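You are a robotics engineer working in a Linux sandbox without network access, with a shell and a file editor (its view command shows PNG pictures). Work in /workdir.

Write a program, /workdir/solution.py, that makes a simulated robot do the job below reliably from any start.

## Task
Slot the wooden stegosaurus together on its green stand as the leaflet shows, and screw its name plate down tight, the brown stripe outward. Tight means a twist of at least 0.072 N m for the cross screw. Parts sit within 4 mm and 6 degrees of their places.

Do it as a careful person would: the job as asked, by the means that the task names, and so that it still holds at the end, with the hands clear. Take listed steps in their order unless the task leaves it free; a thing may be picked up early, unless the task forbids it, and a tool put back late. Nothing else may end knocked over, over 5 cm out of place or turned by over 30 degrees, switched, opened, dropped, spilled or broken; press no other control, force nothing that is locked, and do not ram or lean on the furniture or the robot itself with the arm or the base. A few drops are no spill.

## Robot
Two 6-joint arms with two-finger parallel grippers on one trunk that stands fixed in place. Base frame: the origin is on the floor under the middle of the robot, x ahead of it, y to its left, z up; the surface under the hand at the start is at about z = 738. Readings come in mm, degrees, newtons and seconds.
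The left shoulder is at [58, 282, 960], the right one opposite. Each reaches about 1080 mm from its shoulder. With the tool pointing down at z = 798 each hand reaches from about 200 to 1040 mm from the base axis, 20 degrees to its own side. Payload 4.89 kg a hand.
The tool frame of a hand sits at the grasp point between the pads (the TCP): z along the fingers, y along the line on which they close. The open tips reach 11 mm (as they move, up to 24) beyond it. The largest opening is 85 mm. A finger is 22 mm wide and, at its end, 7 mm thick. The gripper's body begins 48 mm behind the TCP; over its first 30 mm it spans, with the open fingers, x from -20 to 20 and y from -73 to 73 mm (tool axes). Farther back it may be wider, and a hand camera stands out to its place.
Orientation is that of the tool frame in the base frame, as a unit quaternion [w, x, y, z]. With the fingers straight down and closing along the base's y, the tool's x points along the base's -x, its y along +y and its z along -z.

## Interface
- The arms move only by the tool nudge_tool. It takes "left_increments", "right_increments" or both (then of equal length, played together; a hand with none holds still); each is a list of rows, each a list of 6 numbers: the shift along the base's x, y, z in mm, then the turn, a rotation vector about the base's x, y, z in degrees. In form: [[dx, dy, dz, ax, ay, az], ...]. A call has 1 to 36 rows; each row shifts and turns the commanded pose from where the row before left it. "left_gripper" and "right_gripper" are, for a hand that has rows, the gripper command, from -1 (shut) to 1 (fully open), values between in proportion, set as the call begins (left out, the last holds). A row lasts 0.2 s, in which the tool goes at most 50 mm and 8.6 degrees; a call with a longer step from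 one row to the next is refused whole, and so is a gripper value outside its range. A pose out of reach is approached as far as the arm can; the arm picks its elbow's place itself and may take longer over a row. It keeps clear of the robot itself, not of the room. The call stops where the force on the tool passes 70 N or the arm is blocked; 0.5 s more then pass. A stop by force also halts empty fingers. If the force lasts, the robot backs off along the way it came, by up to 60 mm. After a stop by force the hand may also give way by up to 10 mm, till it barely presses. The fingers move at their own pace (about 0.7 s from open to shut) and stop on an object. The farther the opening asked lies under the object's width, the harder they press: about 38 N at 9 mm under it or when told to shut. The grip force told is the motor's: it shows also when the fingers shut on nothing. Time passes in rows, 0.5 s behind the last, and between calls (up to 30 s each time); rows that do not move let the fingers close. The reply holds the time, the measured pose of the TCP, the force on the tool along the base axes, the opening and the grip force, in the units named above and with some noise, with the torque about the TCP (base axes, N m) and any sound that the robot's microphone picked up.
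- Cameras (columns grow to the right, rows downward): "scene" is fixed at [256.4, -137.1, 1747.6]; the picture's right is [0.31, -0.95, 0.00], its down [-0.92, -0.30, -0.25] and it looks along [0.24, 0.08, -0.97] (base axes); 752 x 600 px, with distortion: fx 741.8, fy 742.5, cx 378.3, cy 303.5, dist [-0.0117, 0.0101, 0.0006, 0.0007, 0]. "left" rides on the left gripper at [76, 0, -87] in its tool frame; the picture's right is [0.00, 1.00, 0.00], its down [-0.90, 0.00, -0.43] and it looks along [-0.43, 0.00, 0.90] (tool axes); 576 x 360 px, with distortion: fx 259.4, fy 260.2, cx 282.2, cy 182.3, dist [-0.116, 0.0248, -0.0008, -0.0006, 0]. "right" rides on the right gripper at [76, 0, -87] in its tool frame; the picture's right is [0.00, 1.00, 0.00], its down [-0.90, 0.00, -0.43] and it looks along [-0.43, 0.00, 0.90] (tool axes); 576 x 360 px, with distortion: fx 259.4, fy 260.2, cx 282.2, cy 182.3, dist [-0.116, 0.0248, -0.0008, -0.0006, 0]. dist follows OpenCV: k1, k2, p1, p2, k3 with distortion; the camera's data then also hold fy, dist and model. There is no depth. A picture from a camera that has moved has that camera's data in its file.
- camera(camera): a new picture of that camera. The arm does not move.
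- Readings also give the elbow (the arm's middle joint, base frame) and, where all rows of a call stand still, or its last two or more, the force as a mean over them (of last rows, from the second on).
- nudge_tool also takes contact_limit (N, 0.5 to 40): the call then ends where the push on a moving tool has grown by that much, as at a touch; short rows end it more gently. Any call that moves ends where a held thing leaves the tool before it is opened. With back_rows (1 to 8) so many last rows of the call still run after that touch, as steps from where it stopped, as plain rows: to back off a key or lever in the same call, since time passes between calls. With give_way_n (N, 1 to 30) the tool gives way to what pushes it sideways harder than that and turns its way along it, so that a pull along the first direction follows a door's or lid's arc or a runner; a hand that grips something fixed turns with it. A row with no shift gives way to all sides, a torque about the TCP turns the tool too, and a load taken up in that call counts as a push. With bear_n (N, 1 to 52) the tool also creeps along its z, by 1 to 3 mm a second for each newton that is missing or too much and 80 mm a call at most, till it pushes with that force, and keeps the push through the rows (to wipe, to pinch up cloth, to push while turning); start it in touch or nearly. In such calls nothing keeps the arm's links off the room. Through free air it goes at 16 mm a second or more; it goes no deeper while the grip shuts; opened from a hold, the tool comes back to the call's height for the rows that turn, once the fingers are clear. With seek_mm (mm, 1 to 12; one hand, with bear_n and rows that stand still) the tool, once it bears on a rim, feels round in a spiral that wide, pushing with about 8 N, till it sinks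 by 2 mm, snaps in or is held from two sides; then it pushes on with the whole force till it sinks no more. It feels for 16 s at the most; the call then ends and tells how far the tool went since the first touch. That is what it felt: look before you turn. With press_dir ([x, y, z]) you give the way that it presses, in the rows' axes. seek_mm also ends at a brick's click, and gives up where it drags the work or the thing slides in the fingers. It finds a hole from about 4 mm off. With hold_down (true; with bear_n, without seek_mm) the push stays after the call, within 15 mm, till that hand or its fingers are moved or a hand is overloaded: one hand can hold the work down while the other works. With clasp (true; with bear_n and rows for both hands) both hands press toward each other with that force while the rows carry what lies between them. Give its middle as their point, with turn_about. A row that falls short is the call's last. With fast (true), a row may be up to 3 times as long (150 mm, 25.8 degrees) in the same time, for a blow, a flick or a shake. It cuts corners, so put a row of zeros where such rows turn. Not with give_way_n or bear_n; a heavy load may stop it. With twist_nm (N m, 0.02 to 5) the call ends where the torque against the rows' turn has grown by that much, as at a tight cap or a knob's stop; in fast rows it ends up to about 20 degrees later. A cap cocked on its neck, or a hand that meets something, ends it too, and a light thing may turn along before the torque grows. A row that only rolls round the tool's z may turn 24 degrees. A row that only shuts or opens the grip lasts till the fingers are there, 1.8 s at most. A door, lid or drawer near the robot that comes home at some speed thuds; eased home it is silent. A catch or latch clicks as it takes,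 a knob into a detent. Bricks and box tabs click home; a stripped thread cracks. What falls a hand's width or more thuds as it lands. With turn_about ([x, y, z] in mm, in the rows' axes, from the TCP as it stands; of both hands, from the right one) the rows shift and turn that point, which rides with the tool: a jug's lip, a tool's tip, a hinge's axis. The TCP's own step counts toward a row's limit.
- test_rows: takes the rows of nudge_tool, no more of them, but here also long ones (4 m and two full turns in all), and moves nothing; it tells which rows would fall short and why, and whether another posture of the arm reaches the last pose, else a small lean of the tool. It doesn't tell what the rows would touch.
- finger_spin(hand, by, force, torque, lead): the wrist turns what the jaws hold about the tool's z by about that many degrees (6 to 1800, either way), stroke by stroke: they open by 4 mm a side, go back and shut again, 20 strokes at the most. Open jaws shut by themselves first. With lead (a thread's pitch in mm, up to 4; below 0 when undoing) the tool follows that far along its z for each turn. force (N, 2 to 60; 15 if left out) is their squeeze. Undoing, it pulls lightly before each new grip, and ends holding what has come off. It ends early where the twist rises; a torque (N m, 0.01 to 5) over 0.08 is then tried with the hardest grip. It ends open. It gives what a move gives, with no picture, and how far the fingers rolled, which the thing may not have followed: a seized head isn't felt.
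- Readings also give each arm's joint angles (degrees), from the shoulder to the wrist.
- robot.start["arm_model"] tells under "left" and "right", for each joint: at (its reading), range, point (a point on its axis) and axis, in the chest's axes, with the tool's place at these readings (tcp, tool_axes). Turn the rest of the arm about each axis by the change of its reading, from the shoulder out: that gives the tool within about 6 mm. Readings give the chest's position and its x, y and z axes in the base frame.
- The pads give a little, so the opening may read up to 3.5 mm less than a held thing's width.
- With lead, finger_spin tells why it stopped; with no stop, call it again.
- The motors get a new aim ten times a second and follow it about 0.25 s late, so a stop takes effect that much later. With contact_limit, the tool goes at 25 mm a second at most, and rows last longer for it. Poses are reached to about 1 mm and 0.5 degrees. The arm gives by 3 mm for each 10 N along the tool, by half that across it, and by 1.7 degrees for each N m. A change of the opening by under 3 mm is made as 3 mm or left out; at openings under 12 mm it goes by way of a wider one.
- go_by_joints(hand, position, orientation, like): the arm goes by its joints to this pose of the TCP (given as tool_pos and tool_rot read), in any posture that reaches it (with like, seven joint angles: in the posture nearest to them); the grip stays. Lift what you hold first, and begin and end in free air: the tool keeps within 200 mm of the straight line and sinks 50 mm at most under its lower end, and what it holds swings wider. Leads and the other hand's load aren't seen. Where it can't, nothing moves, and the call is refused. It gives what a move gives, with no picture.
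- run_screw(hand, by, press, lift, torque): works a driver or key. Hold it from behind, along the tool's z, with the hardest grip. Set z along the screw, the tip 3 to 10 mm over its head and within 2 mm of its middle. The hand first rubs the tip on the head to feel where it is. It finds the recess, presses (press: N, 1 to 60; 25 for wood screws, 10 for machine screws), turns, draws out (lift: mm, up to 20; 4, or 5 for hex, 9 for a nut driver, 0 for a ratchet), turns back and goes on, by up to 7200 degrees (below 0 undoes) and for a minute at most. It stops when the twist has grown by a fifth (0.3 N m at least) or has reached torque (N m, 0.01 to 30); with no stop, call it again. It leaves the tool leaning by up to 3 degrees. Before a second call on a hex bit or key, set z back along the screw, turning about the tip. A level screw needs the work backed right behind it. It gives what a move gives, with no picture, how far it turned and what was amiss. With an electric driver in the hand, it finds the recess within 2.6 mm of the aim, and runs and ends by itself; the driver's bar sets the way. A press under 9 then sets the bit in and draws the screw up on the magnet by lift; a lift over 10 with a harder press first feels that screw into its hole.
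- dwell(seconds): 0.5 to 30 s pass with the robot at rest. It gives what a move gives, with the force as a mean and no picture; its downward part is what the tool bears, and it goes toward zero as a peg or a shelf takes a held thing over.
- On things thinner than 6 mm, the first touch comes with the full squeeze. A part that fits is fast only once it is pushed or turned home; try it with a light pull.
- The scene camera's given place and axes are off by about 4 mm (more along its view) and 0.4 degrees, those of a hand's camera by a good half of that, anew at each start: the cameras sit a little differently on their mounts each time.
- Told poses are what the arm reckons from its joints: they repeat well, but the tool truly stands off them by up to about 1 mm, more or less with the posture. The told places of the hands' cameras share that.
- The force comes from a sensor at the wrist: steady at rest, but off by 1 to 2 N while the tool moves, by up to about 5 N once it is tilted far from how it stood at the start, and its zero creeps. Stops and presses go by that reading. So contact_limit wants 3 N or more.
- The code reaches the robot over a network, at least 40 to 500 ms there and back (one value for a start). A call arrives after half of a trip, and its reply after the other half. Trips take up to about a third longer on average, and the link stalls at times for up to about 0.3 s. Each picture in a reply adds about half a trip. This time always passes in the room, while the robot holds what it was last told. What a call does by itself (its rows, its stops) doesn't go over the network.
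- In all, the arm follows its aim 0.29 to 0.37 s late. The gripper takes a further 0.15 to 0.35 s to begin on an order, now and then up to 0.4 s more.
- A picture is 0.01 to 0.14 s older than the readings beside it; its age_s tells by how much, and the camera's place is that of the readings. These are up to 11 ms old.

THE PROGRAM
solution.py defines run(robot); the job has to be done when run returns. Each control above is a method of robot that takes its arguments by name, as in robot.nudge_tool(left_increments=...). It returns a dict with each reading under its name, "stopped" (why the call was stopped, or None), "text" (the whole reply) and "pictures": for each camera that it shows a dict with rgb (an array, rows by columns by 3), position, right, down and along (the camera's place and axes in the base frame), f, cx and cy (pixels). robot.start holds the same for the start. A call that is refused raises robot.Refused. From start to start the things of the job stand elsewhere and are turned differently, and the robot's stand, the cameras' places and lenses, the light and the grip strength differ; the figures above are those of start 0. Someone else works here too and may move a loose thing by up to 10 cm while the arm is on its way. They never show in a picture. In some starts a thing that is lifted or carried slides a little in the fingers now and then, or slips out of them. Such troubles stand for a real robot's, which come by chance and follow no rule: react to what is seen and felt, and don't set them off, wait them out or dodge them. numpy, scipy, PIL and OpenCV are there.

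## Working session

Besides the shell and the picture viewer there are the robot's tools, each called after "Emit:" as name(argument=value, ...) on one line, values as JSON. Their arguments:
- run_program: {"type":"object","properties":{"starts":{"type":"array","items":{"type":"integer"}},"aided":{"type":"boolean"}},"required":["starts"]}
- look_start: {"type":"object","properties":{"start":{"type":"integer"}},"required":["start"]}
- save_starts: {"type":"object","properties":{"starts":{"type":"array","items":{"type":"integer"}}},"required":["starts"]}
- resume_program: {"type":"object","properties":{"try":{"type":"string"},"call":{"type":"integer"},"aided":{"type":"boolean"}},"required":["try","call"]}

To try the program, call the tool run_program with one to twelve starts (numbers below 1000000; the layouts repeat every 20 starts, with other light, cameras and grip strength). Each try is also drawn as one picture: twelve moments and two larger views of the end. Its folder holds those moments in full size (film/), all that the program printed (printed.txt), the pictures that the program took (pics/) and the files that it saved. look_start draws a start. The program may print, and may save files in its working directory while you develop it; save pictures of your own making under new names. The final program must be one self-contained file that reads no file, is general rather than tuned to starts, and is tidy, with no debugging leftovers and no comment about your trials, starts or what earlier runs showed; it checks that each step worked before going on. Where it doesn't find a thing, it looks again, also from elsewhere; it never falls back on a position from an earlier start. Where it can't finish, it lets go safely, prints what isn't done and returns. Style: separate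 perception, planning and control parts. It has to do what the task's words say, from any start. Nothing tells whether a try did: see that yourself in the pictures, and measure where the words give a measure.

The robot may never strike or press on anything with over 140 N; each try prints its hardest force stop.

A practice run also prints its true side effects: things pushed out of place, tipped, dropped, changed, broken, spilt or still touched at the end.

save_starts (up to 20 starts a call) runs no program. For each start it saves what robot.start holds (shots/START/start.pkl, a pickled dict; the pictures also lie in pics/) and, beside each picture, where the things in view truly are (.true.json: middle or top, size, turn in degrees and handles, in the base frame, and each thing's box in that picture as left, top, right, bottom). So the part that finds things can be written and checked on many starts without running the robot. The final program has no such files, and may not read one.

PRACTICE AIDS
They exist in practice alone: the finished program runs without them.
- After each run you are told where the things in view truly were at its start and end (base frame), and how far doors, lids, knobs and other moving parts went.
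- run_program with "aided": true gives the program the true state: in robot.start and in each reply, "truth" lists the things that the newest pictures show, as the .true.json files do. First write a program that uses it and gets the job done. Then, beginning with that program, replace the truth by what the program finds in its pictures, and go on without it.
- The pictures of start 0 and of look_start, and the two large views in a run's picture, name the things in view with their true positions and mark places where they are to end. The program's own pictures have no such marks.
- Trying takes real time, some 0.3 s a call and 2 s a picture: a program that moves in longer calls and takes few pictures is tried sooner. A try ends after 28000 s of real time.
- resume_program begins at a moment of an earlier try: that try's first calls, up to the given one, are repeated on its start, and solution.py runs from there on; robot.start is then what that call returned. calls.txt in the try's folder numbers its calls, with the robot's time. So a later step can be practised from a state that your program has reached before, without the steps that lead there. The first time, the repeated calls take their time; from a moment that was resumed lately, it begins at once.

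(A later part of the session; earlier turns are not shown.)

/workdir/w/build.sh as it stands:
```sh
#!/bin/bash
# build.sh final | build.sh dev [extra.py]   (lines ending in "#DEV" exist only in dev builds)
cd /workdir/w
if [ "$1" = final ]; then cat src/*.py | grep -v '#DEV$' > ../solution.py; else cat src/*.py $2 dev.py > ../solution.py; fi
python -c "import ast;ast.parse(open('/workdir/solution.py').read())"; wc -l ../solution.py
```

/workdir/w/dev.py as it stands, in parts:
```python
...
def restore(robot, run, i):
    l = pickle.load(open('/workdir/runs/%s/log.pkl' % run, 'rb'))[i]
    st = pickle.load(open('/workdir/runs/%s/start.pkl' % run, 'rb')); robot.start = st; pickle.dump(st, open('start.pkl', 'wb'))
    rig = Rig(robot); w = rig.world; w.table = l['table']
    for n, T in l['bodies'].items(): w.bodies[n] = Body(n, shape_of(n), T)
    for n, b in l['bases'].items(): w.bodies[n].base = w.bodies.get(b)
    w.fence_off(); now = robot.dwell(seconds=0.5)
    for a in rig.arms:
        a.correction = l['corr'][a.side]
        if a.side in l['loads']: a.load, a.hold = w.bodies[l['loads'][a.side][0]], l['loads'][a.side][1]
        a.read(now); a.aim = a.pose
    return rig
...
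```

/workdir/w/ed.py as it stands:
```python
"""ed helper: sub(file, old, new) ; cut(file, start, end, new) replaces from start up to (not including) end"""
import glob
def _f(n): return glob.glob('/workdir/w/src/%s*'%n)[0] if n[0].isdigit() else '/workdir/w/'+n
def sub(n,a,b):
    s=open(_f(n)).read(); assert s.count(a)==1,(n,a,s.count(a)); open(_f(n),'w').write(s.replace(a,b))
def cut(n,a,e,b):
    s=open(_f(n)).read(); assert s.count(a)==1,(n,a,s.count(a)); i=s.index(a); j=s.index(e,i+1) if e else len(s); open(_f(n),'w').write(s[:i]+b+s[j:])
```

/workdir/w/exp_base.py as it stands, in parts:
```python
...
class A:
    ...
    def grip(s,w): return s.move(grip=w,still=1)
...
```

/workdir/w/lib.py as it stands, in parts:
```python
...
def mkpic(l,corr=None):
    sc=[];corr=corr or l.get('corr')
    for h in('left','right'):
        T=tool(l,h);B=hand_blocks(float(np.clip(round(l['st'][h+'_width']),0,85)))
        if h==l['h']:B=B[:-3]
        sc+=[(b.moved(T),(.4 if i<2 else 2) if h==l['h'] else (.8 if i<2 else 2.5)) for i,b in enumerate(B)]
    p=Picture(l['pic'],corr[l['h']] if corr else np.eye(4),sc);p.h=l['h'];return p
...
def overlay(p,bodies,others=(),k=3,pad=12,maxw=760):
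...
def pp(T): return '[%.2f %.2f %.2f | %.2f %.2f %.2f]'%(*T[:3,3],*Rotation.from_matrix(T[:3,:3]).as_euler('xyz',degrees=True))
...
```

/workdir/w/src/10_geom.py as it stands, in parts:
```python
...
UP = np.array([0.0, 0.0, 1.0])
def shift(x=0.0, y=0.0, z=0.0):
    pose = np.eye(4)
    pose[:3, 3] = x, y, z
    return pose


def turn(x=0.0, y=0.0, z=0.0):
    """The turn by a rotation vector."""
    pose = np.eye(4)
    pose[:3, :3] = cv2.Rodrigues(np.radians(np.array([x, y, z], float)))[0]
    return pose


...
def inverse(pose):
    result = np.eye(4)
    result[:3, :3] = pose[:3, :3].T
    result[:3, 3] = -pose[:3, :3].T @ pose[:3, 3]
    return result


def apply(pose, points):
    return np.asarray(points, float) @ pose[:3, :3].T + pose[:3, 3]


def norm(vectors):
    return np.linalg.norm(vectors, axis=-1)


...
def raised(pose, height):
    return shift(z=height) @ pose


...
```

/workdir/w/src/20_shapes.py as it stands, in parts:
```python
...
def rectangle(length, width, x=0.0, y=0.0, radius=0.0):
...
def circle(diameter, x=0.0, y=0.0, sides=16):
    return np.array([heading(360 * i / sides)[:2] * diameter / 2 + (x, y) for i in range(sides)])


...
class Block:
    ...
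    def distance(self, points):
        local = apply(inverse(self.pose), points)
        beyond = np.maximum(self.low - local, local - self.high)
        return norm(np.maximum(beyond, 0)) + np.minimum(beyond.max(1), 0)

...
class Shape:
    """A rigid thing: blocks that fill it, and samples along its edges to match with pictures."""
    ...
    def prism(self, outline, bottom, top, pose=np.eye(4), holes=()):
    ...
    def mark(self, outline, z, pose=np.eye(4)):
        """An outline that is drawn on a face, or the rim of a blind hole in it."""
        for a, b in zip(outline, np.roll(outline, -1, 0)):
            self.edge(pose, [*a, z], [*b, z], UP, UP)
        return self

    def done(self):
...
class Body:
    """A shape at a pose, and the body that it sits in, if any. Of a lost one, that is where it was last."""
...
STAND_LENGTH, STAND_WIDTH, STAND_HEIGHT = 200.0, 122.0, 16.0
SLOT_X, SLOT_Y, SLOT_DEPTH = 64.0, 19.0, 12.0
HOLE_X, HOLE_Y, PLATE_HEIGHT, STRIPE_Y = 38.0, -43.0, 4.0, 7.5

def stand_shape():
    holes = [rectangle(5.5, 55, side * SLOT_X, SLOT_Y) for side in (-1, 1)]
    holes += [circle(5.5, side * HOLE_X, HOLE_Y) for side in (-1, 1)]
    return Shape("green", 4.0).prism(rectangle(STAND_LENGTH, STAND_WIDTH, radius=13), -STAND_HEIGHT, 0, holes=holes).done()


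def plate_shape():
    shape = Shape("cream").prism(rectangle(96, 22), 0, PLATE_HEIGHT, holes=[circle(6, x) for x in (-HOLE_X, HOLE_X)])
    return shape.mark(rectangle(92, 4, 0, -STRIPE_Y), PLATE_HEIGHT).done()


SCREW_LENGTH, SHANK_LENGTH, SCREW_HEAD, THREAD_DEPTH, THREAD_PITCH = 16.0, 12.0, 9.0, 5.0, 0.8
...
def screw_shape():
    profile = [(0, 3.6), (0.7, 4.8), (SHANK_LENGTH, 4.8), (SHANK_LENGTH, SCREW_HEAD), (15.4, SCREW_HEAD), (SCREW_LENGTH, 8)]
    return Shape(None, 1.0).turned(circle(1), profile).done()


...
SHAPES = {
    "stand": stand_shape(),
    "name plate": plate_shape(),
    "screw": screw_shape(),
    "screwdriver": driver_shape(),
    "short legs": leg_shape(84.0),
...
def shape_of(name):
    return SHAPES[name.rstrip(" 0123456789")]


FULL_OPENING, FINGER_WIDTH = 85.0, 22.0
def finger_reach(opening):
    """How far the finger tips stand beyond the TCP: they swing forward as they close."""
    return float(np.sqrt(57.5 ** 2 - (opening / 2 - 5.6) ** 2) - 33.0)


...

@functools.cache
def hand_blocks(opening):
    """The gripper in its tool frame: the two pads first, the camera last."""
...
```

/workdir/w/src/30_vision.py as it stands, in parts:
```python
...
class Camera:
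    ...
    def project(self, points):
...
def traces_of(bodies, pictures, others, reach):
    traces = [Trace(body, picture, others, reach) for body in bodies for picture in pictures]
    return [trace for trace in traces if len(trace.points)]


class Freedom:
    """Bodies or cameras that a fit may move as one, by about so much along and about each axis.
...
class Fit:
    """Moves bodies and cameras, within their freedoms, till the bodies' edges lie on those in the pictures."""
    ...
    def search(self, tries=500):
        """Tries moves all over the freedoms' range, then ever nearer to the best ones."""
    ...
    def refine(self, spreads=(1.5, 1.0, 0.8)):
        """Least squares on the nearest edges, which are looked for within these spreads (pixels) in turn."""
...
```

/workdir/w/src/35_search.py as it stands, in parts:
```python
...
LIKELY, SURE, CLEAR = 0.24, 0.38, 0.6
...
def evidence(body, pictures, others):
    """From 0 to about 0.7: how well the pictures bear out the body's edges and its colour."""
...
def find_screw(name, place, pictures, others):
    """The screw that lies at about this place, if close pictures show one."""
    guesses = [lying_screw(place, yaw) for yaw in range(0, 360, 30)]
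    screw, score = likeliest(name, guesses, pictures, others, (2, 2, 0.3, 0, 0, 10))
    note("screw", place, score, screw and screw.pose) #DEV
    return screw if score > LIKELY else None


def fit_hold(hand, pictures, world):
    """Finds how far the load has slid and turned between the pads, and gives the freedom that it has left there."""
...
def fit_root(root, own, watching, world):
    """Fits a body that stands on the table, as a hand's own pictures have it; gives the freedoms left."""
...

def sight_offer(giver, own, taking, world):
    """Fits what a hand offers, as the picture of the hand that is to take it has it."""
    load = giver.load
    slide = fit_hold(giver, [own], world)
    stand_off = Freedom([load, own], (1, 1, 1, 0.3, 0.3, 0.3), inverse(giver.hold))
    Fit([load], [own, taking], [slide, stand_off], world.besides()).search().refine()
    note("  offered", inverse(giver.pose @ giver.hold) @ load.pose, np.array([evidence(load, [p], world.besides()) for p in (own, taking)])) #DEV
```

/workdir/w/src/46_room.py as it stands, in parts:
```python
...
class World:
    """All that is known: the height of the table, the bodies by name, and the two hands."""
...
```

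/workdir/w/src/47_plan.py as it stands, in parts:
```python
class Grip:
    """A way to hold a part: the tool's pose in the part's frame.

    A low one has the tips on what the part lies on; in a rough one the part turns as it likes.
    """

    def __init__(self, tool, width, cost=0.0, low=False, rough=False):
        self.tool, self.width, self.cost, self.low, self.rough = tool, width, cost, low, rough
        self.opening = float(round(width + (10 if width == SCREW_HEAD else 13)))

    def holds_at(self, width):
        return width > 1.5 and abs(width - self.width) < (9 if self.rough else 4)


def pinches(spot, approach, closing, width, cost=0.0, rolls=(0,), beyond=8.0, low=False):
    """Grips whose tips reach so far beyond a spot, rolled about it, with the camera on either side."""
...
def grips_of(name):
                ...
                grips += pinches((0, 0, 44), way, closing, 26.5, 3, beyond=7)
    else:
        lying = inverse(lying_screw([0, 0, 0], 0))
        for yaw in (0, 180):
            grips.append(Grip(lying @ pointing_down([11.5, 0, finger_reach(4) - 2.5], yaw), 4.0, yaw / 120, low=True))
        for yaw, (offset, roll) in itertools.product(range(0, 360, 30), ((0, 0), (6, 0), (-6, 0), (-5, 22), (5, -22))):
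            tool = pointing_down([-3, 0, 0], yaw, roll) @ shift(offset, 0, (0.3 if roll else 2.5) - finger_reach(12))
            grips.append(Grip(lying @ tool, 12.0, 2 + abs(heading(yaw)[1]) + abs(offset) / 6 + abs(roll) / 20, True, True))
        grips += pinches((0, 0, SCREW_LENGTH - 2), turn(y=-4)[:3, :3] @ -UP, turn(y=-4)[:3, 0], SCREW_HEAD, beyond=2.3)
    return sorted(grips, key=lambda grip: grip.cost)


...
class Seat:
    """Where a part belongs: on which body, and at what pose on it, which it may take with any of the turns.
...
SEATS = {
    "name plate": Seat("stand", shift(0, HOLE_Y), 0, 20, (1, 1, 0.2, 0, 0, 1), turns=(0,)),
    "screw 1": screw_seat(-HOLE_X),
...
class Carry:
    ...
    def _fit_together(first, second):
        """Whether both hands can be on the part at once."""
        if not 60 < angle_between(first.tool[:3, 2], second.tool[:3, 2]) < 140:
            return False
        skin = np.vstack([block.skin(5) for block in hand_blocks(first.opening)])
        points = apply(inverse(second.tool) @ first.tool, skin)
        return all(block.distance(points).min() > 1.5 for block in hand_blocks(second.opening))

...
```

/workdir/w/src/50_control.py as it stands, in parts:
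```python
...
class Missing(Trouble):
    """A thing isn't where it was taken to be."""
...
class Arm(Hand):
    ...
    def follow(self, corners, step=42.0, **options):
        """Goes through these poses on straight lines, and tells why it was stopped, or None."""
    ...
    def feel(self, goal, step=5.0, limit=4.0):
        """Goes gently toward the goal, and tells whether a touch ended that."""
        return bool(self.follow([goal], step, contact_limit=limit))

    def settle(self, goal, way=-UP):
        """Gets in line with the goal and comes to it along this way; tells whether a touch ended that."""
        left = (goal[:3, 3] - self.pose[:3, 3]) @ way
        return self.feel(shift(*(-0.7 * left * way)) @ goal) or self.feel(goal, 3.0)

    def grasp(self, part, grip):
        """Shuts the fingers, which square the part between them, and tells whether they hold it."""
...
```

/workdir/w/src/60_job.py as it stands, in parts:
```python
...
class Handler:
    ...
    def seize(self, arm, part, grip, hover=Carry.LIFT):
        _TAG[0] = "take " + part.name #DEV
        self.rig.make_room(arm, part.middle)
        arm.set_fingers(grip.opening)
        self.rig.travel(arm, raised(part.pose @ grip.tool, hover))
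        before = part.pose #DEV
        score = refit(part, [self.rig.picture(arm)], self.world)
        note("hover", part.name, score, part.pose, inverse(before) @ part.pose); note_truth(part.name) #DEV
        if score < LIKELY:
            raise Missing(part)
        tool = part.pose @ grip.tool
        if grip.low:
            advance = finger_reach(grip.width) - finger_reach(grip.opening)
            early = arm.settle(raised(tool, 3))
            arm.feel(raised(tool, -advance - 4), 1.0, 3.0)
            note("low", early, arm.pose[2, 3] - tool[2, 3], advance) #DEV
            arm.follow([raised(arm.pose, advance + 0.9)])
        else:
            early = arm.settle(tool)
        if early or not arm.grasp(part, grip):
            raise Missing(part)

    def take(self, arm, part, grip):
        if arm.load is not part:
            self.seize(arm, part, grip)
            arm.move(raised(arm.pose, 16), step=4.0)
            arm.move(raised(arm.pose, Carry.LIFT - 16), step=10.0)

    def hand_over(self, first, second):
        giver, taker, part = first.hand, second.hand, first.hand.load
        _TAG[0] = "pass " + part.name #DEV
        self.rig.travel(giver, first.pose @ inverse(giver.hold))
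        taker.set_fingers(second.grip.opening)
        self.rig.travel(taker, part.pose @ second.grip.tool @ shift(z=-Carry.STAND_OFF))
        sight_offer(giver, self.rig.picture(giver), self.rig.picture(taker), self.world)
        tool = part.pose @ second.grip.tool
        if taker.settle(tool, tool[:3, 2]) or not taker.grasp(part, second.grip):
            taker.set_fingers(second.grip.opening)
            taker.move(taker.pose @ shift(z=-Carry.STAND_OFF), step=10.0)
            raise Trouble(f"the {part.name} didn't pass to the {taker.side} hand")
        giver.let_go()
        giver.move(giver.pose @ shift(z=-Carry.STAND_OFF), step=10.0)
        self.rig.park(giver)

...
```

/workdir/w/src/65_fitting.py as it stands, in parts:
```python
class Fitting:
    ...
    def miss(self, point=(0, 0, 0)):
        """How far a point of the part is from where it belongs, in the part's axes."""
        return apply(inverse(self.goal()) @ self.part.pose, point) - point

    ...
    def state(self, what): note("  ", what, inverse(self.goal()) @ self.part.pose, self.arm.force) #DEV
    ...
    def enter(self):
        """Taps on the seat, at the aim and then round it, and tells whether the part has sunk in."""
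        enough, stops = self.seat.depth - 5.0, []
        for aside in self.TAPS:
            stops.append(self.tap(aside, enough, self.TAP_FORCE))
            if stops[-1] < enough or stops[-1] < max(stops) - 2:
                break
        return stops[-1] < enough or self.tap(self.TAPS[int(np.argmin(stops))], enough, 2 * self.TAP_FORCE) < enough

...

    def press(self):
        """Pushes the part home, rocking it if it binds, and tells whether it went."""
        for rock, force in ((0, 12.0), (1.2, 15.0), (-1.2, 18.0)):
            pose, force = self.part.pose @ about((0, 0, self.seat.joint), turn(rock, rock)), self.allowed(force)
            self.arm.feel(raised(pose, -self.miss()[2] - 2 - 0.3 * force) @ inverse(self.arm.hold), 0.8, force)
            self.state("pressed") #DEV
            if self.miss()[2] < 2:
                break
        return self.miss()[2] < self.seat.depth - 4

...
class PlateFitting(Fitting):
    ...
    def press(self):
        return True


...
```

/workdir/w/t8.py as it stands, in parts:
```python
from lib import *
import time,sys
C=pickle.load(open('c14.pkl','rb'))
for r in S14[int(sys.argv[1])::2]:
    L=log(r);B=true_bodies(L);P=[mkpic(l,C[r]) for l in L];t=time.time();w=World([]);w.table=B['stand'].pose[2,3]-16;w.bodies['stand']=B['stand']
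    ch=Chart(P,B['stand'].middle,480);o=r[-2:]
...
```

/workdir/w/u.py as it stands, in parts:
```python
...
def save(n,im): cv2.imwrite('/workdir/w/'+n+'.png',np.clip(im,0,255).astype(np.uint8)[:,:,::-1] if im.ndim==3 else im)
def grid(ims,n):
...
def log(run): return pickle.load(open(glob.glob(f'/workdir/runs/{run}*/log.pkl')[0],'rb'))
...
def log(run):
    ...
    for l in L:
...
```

View /workdir/w/a.png

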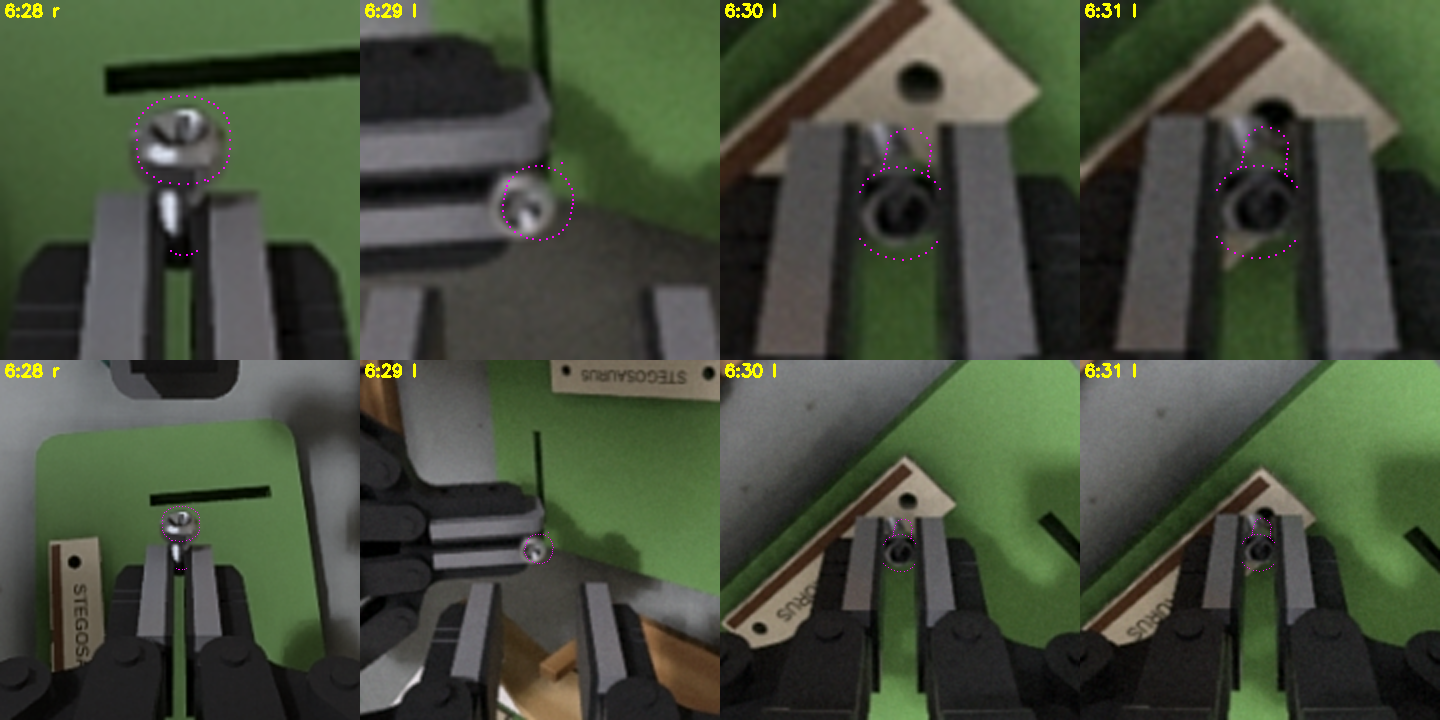

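```bash
cd /workdir/w && cat > t20.py <<'E'
from lib import *
L=log('031_start44');ims=[]
T=L[24]['bodies']['stand']
for i in (21,22,23,25):
    l=L[i];p=mkpic(l)
    A,B=np.meshgrid(np.arange(-15,55,.15),np.arange(75,50,-.15))
    P=np.dstack([-B,A,A*0])
    if norm(apply(T,[64,19,0])-p.eye)<norm(apply(T,[-64,19,0])-p.eye): P[...,0]*=-1
    im=np.clip(cv2.remap(p.rgb,np.float32(p.project(apply(T,P))),None,cv2.INTER_CUBIC)*1.6,0,255).astype(np.uint8)
    for x in (64-2.75,64+2.75): im[int((75-x)/.15),::6]=(255,0,255)
    print(i,apply(inverse(T),p.eye),pp(inverse(T)@L[i+1]['bodies']['stand']))
    ims.append(im)
L=log('031_start6')
for i in (24,25,26,27):
    l=L[i];p=mkpic(l);b=Body('s',SHAPES['screw'],L[27]['bodies']['screw 1']);c=np.round(p.project(b.middle)).astype(int);h=20;k=466/40
    im=cv2.resize(np.clip(p.rgb,0,255).astype(np.uint8)[c[1]-h:c[1]+h,c[0]-h:c[0]+h],(466,466),interpolation=cv2.INTER_CUBIC)
    for t in traces_of([b],[p],[b],1):
        for x,y in np.round((t.pixels-c+h+.5)*k-.5).astype(int): im[y:y+2,x:x+2]=(255,0,255)
    ims.append(im)
save('a',np.vstack([np.hstack([m[:,:466] for m in ims[:4]]),np.hstack(ims[4:])])[::1,::1])
E
python t20.py
```

```text
21 [ 75.55 -41.84 129.79] [0.07 0.08 -0.16 | -0.03 0.02 0.00]
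22 [ 74.93 -40.97 115.08] [-2.28 -0.00 -0.17 | -0.03 -0.04 -0.05]
23 [ 71.91 -42.18 149.08] [0.00 0.00 0.00 | 0.00 0.00 0.00]
25 [ 74.83 -43.13 129.59] [0.15 -0.16 -0.01 | -0.02 -0.04 0.02]
```

View /workdir/w/a.png

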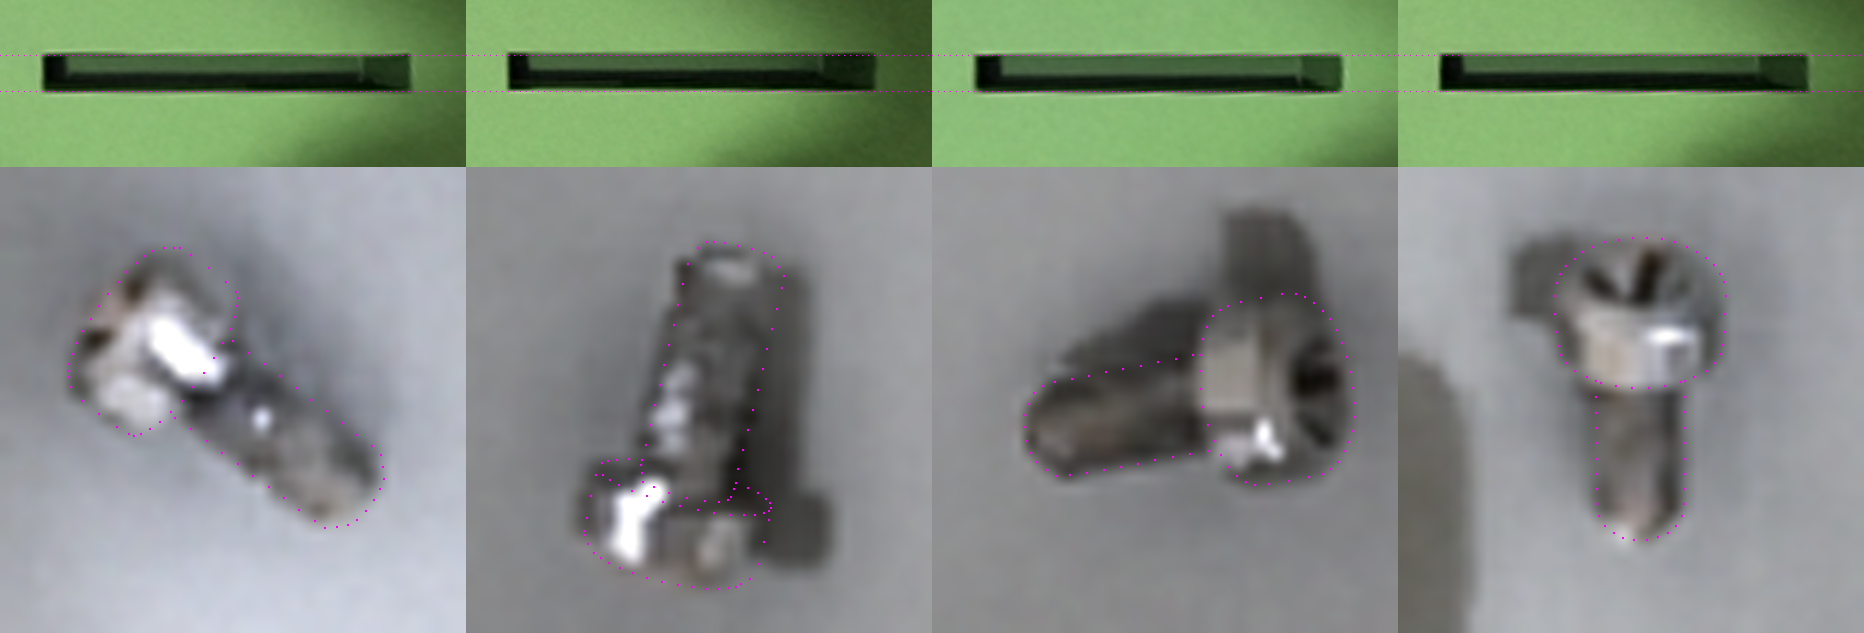

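```bash
cd /workdir/w
cat > e1.py <<'E'
from ed import *
cut('20','def stand_shape','def plate_shape','''def stand_shape():
    shape = Shape("green", 4.0).prism(rectangle(STAND_LENGTH, STAND_WIDTH, radius=13), -STAND_HEIGHT, 0)
    for side in (-1, 1):
        shape.mark(rectangle(5.5, 55, side * SLOT_X, SLOT_Y), 0).mark(circle(5.5, side * HOLE_X, HOLE_Y), 0)
    return shape.done()


''')
sub('20','(SHANK_LENGTH, SCREW_HEAD), (15.4, SCREW_HEAD), (SCREW_LENGTH, 8)]','(SHANK_LENGTH, SCREW_HEAD), (SCREW_LENGTH - 0.3, 8.7)]')
sub('20','''@functools.cache
def hand_skin''','''def finger_tips(opening):
    shape, tip = Shape(None, 2.0), finger_reach(opening)
    for side in (1, -1):
        shape.prism(rectangle(FINGER_WIDTH, 5.6, 0, side * (opening / 2 + 4.2)), tip - 37.5, tip)
    return shape.done()


@functools.cache
def hand_skin''')
cut('35','def sight_offer',None,'''def sight_offer(giver, own, taking, world):
    """Fits what a hand offers, along with its finger tips, as the picture of the hand that is to take it has them."""
    load, tips = giver.load, Body("tips", finger_tips(giver.opening), giver.pose)
    taking.screens = [(block, margin) for block, margin in taking.screens if block.distance(tips.cloud).min() > margin]
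    slide = fit_hold(giver, [own], world)
    stand_off = Freedom([tips, load, own], (1, 1, 1, 0.3, 0.3, 0.3))
    Fit([tips, load], [taking], [stand_off], world.besides()).search().refine((1.5,))
    Fit([tips, load], [own, taking], [slide, stand_off], world.besides()).refine()
    note("  offered", inverse(giver.pose) @ tips.pose, inverse(tips.pose @ giver.hold) @ load.pose, np.array([evidence(b, [p], world.besides()) for b, p in ((load, own), (load, taking), (tips, taking))])) #DEV
''')
sub('47','''grips += pinches((0, 0, SCREW_LENGTH - 2), turn(y=-4)[:3, :3] @ -UP, turn(y=-4)[:3, 0], SCREW_HEAD, beyond=2.3)''',
 '''grips += pinches((0, 0, SHANK_LENGTH), -UP, y, SCREW_HEAD, beyond=1.4, low=True)''')
sub('47','(10 if width == SCREW_HEAD else 13)','(6 if width == SCREW_HEAD else 13)')
sub('47','A low one has the tips on what the part lies on; in a rough one the part turns as it likes.','A low one has the tips just short of what bears the part; in a rough one the part turns as it likes.')
sub('47','Seat("stand", shift(0, HOLE_Y), 0, 20,','Seat("stand", shift(0, HOLE_Y), 0, 45,')
cut('60','''        if score < LIKELY:
            raise Missing(part)
        tool = part.pose''','    def take(self','''        if score < LIKELY or not self.close_in(arm, part, grip, -UP):
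            raise Missing(part)

    @staticmethod
    def close_in(arm, part, grip, way):
        """Brings the open fingers round the part along this way, shuts them and tells whether they hold it."""
        def past(distance):
            return shift(*distance * way) @ part.pose @ grip.tool

        contact = 0.8 - finger_reach(grip.width) + finger_reach(grip.opening)
        if arm.settle(past(-2.5 * grip.low), way):
            return False
        if grip.low:
            advance = finger_reach(grip.width) - finger_reach(grip.opening)
            if arm.feel(past(advance + 4), 1.0, 3.0):
                note("low", (arm.pose - past(advance + 0.8))[:3, 3] @ way) #DEV
                part.pose = shift(*way * ((arm.pose - past(advance + 0.8))[:3, 3] @ way)) @ part.pose
            arm.follow([past(0)])
        return arm.grasp(part, grip)

''')
sub('60','''        contact = 0.8 - finger_reach(grip.width) + finger_reach(grip.opening)
''','')
sub('60','''        tool = part.pose @ second.grip.tool
        if taker.settle(tool, tool[:3, 2]) or not taker.grasp(part, second.grip):''','''        if not self.close_in(taker, part, second.grip, taker.pose[:3, 2]):''')
cut('65','''        for aside in self.TAPS:
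            self.arm.follow([raised(self.arm.aim, 1.5)''','    def press(self):\n        head','''        return self.sink_below(self.seat.depth, np.zeros(3)) and self.sink_below(self.seat.depth - PLATE_HEIGHT, self.miss())

    def sink_below(self, level, middle):
        """Taps round a middle till the tip has passed a level: that of the plate's top, or that of the stand's."""
        for aside in self.TAPS:
            if self.miss()[2] > level - 1.5:
                offset = shift(*(middle + aside)[:2])
                self.arm.follow([raised(self.arm.aim, 1.2), self.tool(level + 1.5, offset)], 3.0)
                self.arm.feel(self.tool(-3, offset), 0.5, 3.0)
                self.state("tap") #DEV
        return self.miss()[2] <= level - 1.5

''')
sub('35','''    return screw if score > LIKELY else None''','''    return screw if score > 0.3 else None''')
E
python e1.py && cat > t21.py <<'E'
from lib import *
def note(*a): print(*[pp(x) if isinstance(x,np.ndarray) and x.shape==(4,4) else x for x in a])
import lib; lib.note=note
class W:
    def __init__(s,l): s.bodies={n:Body(n,shape_of(n),T) for n,T in l['bodies'].items()}; s.table=l['table']
    besides=World.besides;group=World.group;move=World.move
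L=log('031_start44')
for i in (21,22,23,26,30,34):
    w=W(L[i]);T=w.bodies['stand'].pose;p=mkpic(L[i]);fit_root(w.bodies['stand'],[p],[],w);print(i,pp(inverse(L[24]['bodies']['stand'])@w.bodies['stand'].pose),evidence(w.bodies['stand'],[p],w.besides()))
L=log('031_start6');l=L[29];w=W(l)
class H: pass
h=H();h.load=w.bodies['screw 1'];h.hold=h.gripped=l['loads']['right'][1];h.pose=tool(l,'right');h.opening=4.
own,tk=mkpic(L[28]),mkpic(L[29]);sight_offer(h,own,tk,w)
tips=Body('t',finger_tips(4.),own.pose@inverse(mkpic(L[28]).pose)@h.pose)
own.screens=[]
save('a',grid([overlay(tk,[tips,h.load],k=8),overlay(own,[tips,h.load],k=6)],2))
E
python t21.py; (export OMP_NUM_THREADS=1 OPENBLAS_NUM_THREADS=1; python t8.py 0 > t8a.txt 2>&1 & python t8.py 1 > t8b.txt 2>&1; wait; tail -n 12 t8a.txt t8b.txt | cut -c1-200)
```

```text
21 [0.10 0.10 -0.17 | -0.03 0.02 -0.01] 0.6890158510695037
22 [0.36 -0.01 -0.19 | -0.02 -0.02 -0.04] 0.6408292939898642
23 [0.03 0.00 -0.02 | 0.01 0.01 -0.00] 0.6714452999685656
26 [0.38 -0.05 -0.07 | -0.02 -0.03 -0.04] 0.63320705702072
30 [0.33 -0.01 0.10 | -0.02 -0.04 -0.05] 0.6275967202886463
34 [0.29 -0.01 0.01 | -0.02 -0.03 -0.03] 0.636967807478244
  offered [-0.57 -0.57 -2.04 | 0.14 -0.02 -0.09] [-0.54 -0.11 0.74 | 0.06 0.40 0.36] [0.24 0.45 0.4 ]
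==> t8a.txt <==
21 22s
24 blue rib !2,3 21s
29 19s
33 21s
37 21s

==> t8b.txt <==
23 22s
28 21s
31 20s
35 21s
38 21s
```

View /workdir/w/a.png

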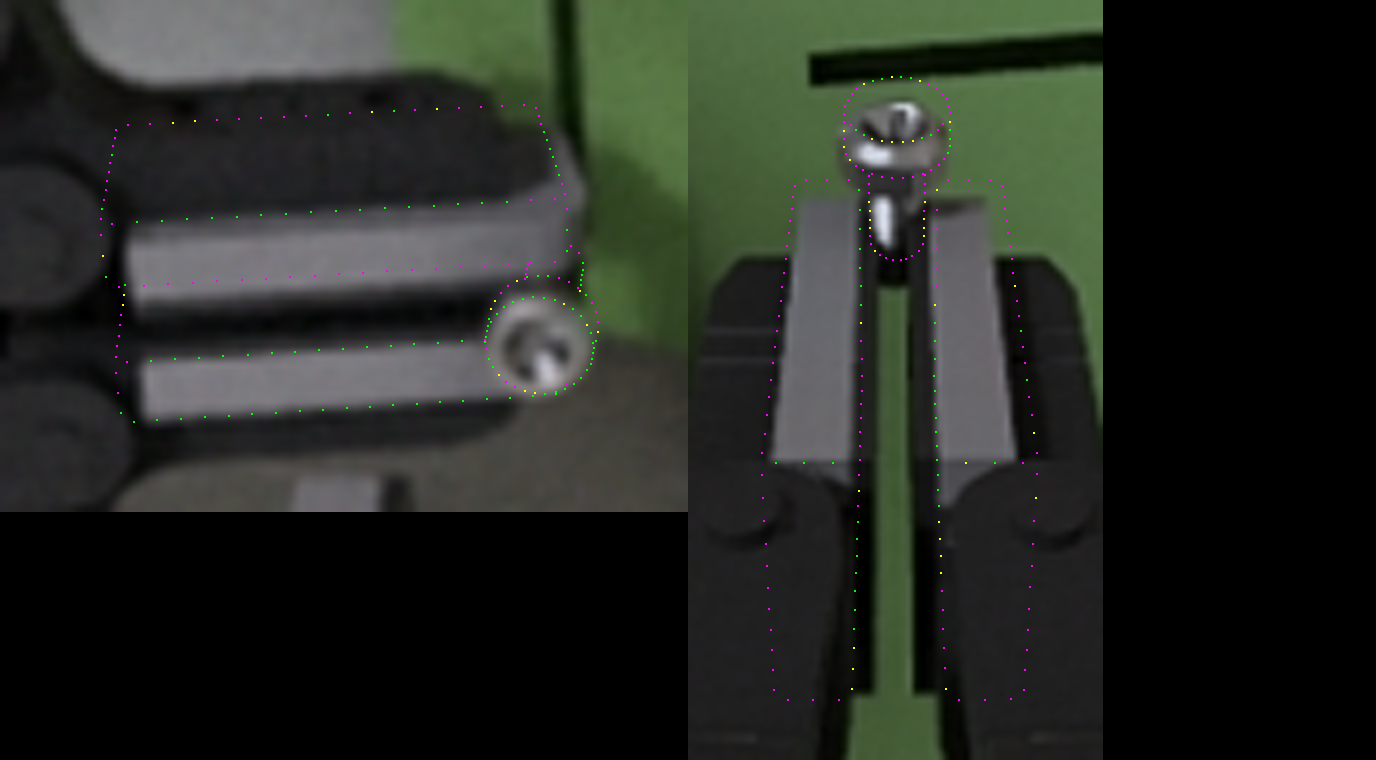

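```bash
cd /workdir/w && ls ../runs | tail -50 | tr '\n' ' '; cat > t22.py <<'E'
from lib import *
ims=[]
for r in sorted(glob.glob('/workdir/runs/028*'))+sorted(glob.glob('/workdir/runs/03[01]*')):
    L=log(r.split('/')[-1])
    for h in ('left','right'):
        c=[l for l in L[20:] if l['h']==h and l['st'][h+'_width']<40]
        if not c: continue
        acc=[]
        for l in c:
            p=mkpic(l);w=l['st'][h+'_width'];tip=finger_reach(w)
            A,B=np.meshgrid(np.r_[np.arange(-10,2,.2)-w/2,np.arange(-2,10,.2)+w/2],np.arange(8,-42,-.2)+tip)
            P=np.dstack([A*0+11,A,B]);acc.append(cv2.remap(p.rgb,np.float32(p.project(apply(tool(l,h),P))),None,cv2.INTER_CUBIC))
        im=np.clip(np.mean(acc,0)*1.3,0,255).astype(np.uint8)
        im[40,::3]=im[int(45.5/.2),::3]=(255,0,255)
        for y in(15,50,70,105): im[::4,y]=(255,0,255)
        cv2.putText(im,r[-10:].replace('start','')+h[0],(2,14),0,.45,(255,255,0),1);ims.append(im)
save('a',grid(ims,10))
E
python t22.py
```

```text
002_start3 003_start6 004_start6 005_start6 006_start6 007_start6 008_start6 009_start6 010_start6 011_start6 012_start6 013_start8 013_start9 014_start21 014_start23 014_start24 014_start28 014_start29 014_start31 014_start33 014_start35 014_start37 014_start38 015_start20 015_start21 015_start22 015_start25 015_start26 015_start27 015_start30 015_start32 016_start22 016_start26 017_start21 018_start6 019_start6 020_start6 021_start6 022_start6 023_start6 024_start6 025_start6 026_start6 027_start6 028_start6 030_start44 030_start6 031_start44 031_start6 
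```

View /workdir/w/a.png

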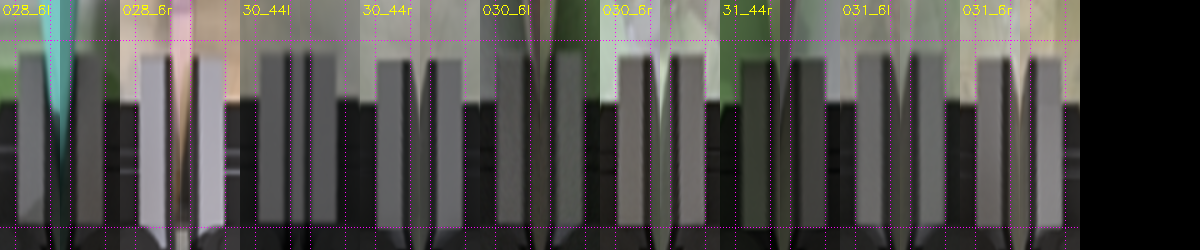

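```bash
cd /workdir/w && python - <<'E'
from ed import *
sub('20','rectangle(FINGER_WIDTH, 5.6, 0, side * (opening / 2 + 4.2)), tip - 37.5, tip)','rectangle(FINGER_WIDTH, 5.1, 0, side * (opening / 2 + 3.75)), tip - 37.5, tip - 1)')
sub('dev.py',"a.load, a.hold = w.bodies[l['loads'][a.side][0]], l['loads'][a.side][1]","a.load, a.hold = w.bodies[l['loads'][a.side][0]], l['loads'][a.side][1]; a.gripped = a.hold")
E
cat t19.py; timeout 500 python t19.py "range(40,46)" 3; ./build.sh dev
```

```text
from lib import *
import sys,time
def world_of(s):
    st=pickle.load(open('../shots/%d/start.pkl'%s,'rb'));T=[]
    for f in glob.glob('../shots/%d/pics/*.true.json'%s):
        j=json.load(open(f));T+=[t for t in (j if isinstance(j,list) else j['things']) if 'centre' in t]
    B=true_bodies([dict(truth=T)]);w=World([Hand(h,st) for h in('left','right')])
    if 'stand' not in B: return None,T
    w.table=B['stand'].pose[2,3]-16
    for n,b in B.items():
        if n.startswith('screw '): b.pose=lying_screw([*b.pose[:2,3],w.table+3.3],bearing(b.pose[:3,0]))
        w.bodies[n]=b
    for b in w.besides(): w.enter(b)
    w.fence_off();return w,T
if __name__=='__main__':
  for s in eval(sys.argv[1]):
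    w,T=world_of(s);t=time.time()
    if not w: print(s,'no stand');continue
    o='%d stand %s'%(s,np.int32(w.bodies['stand'].middle[:2]))
    for n in ['name plate','screw 1','screw 2','t1','t2',*Job.WOODWORK][:int(sys.argv[2]) if len(sys.argv)>2 else 99]:
        seat=SEATS.get(n) or Tightening.seat_on(Body('screw '+n[1],None,None));p=w.bodies.get(n if n in SEATS else 'screwdriver')
        if not p: o+=' ?'+n[:2]+n[-1]
        else:
            pl=Carry(w,p,seat.goals(w),seat.rise).plan()
            if pl: o+=' '+''.join(x.hand.side[0] for x in pl)+('%d'%round(pl[-1].grip.cost) if pl[-1].grip.cost>1.5 else '')
            else: o+=' [%s %s %s]'%(n,np.int32(p.middle[:2]),'stop' if stopover(w,p,seat.goals(w),seat.rise) else 'tow' if n=='backbone' and towing(w,p.root) else 'NO')
        if n in SEATS:
            p=w.bodies.setdefault(n,Body(n,shape_of(n),None));p.pose=seat.goals(w)[0];p.base=w.bodies[seat.base]
            if n in COUNTERWEIGHTS and p and pl:
                a=pl[-1].hand;b=w.other(a);a.pose=pl[-1].pose@pl[-1].grip.tool;a.bound=raised(a.pose,18);a.opening=5.;b.opening=0.;b.pose=w.parking(b)
                o+='+' if any(pressing_pose(Room(w,b),w.bodies[k]) is not None for k in COUNTERWEIGHTS[n]) else '-';a.bound=None
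    print(o,'%.0fs'%(time.time()-t),flush=True)
40 stand [ 522 -134] l [screw 1 [321 -94] NO] [screw 2 [324  -2] NO] 82s
41 stand [545  64] l [screw 1 [631  89] NO] [screw 2 [749  36] NO] 65s
42 stand [ 469 -174] l [screw 1 [593 -36] NO] [screw 2 [439 -41] NO] 67s
43 stand [773 -33] r [screw 1 [ 680 -112] NO] [screw 2 [ 848 -271] NO] 74s
44 stand [611 -16] r [screw 1 [616 303] NO] [screw 2 [ 687 -308] NO] 82s
45 stand [ 733 -125] l [screw 1 [732  35] NO] [screw 2 [552   9] NO] 75s
2616 ../solution.py
```

```bash
cd /workdir/w && cat > t23.py <<'E'
from lib import *
G=grips_of('screw 1')
for a in G:
    for b in G:
        if a.width==4 and b.width==9:
            skin = np.vstack([block.skin(5) for block in hand_blocks(a.opening)])
            points = apply(inverse(b.tool) @ a.tool, skin)
            print(pp(a.tool),pp(b.tool),np.array([block.distance(points).min() for block in hand_blocks(b.opening)]))
E
python t23.py
```

```text
[23.80 0.00 1.30 | 180.00 -78.00 180.00] [0.00 0.00 35.09 | 180.00 0.00 180.00] [  0.81   0.81   7.51   7.51  30.19  30.2   28.54  28.54  36.77  36.77  61.5   73.42  48.68  24.42 116.04]
[23.80 0.00 1.30 | 180.00 -78.00 180.00] [0.00 0.00 35.09 | 180.00 0.00 0.00] [  0.81   0.81   7.51   7.51  30.2   30.19  28.54  28.54  36.77  36.77  61.5   73.42  48.68 106.87  -1.15]
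[23.80 0.00 1.30 | 180.00 78.00 -0.00] [0.00 0.00 35.09 | 180.00 0.00 180.00] [  0.81   0.81   7.51   7.51  30.19  30.2   28.54  28.54  36.77  36.77  61.5   81.59  77.25  47.59 116.04]
[23.80 0.00 1.30 | 180.00 78.00 -0.00] [0.00 0.00 35.09 | 180.00 0.00 0.00] [  0.81   0.81   7.51   7.51  30.2   30.19  28.54  28.54  36.77  36.77  61.5   81.59  77.25 106.87  38.62]
```

```bash
cd /workdir/w && python - <<'E'
from ed import *
sub('47','return all(block.distance(points).min() > 1.5 for block','return all(block.distance(points).min() > 1.5 - second.low for block')
E
export OMP_NUM_THREADS=1 OPENBLAS_NUM_THREADS=1; timeout 500 python t19.py "range(40,50)" 3 > a.txt & timeout 500 python t19.py "range(50,60)" 3 > b.txt; wait; cat a.txt b.txt; ./build.sh dev
```

```text
40 stand [ 522 -134] l lr rl 4s
41 stand [545  64] l rl rl 3s
42 stand [ 469 -174] l [screw 1 [593 -36] stop] lr 8s
43 stand [773 -33] r [screw 1 [ 680 -112] stop] rl 9s
44 stand [611 -16] r rl rl 3s
45 stand [ 733 -125] l lr lr 3s
46 stand [439 -73] l rl rl 3s
47 stand [ 525 -180] r [screw 1 [ 374 -464] stop] lr 8s
48 stand [693 -98] r lr lr 3s
49 stand [ 879 -117] r [screw 1 [ 680 -317] stop] [screw 2 [884  17] stop] 17s
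50 stand [696 -62] r rl rl 3s
51 stand [545  57] l lr lr 3s
52 stand [720  34] r rl lr 3s
53 stand [ 490 -222] r lr rl 3s
54 stand [663  -3] l rl [screw 2 [ 825 -199] stop] 8s
55 stand [737 -29] l rl rl 2s
56 stand [730  23] l lr rl 3s
57 stand [ 494 -213] l rl rl 2s
58 stand [ 442 -148] l rl [screw 2 [ 364 -463] stop] 8s
59 stand [774 -10] l rl lr 3s
2616 ../solution.py
```

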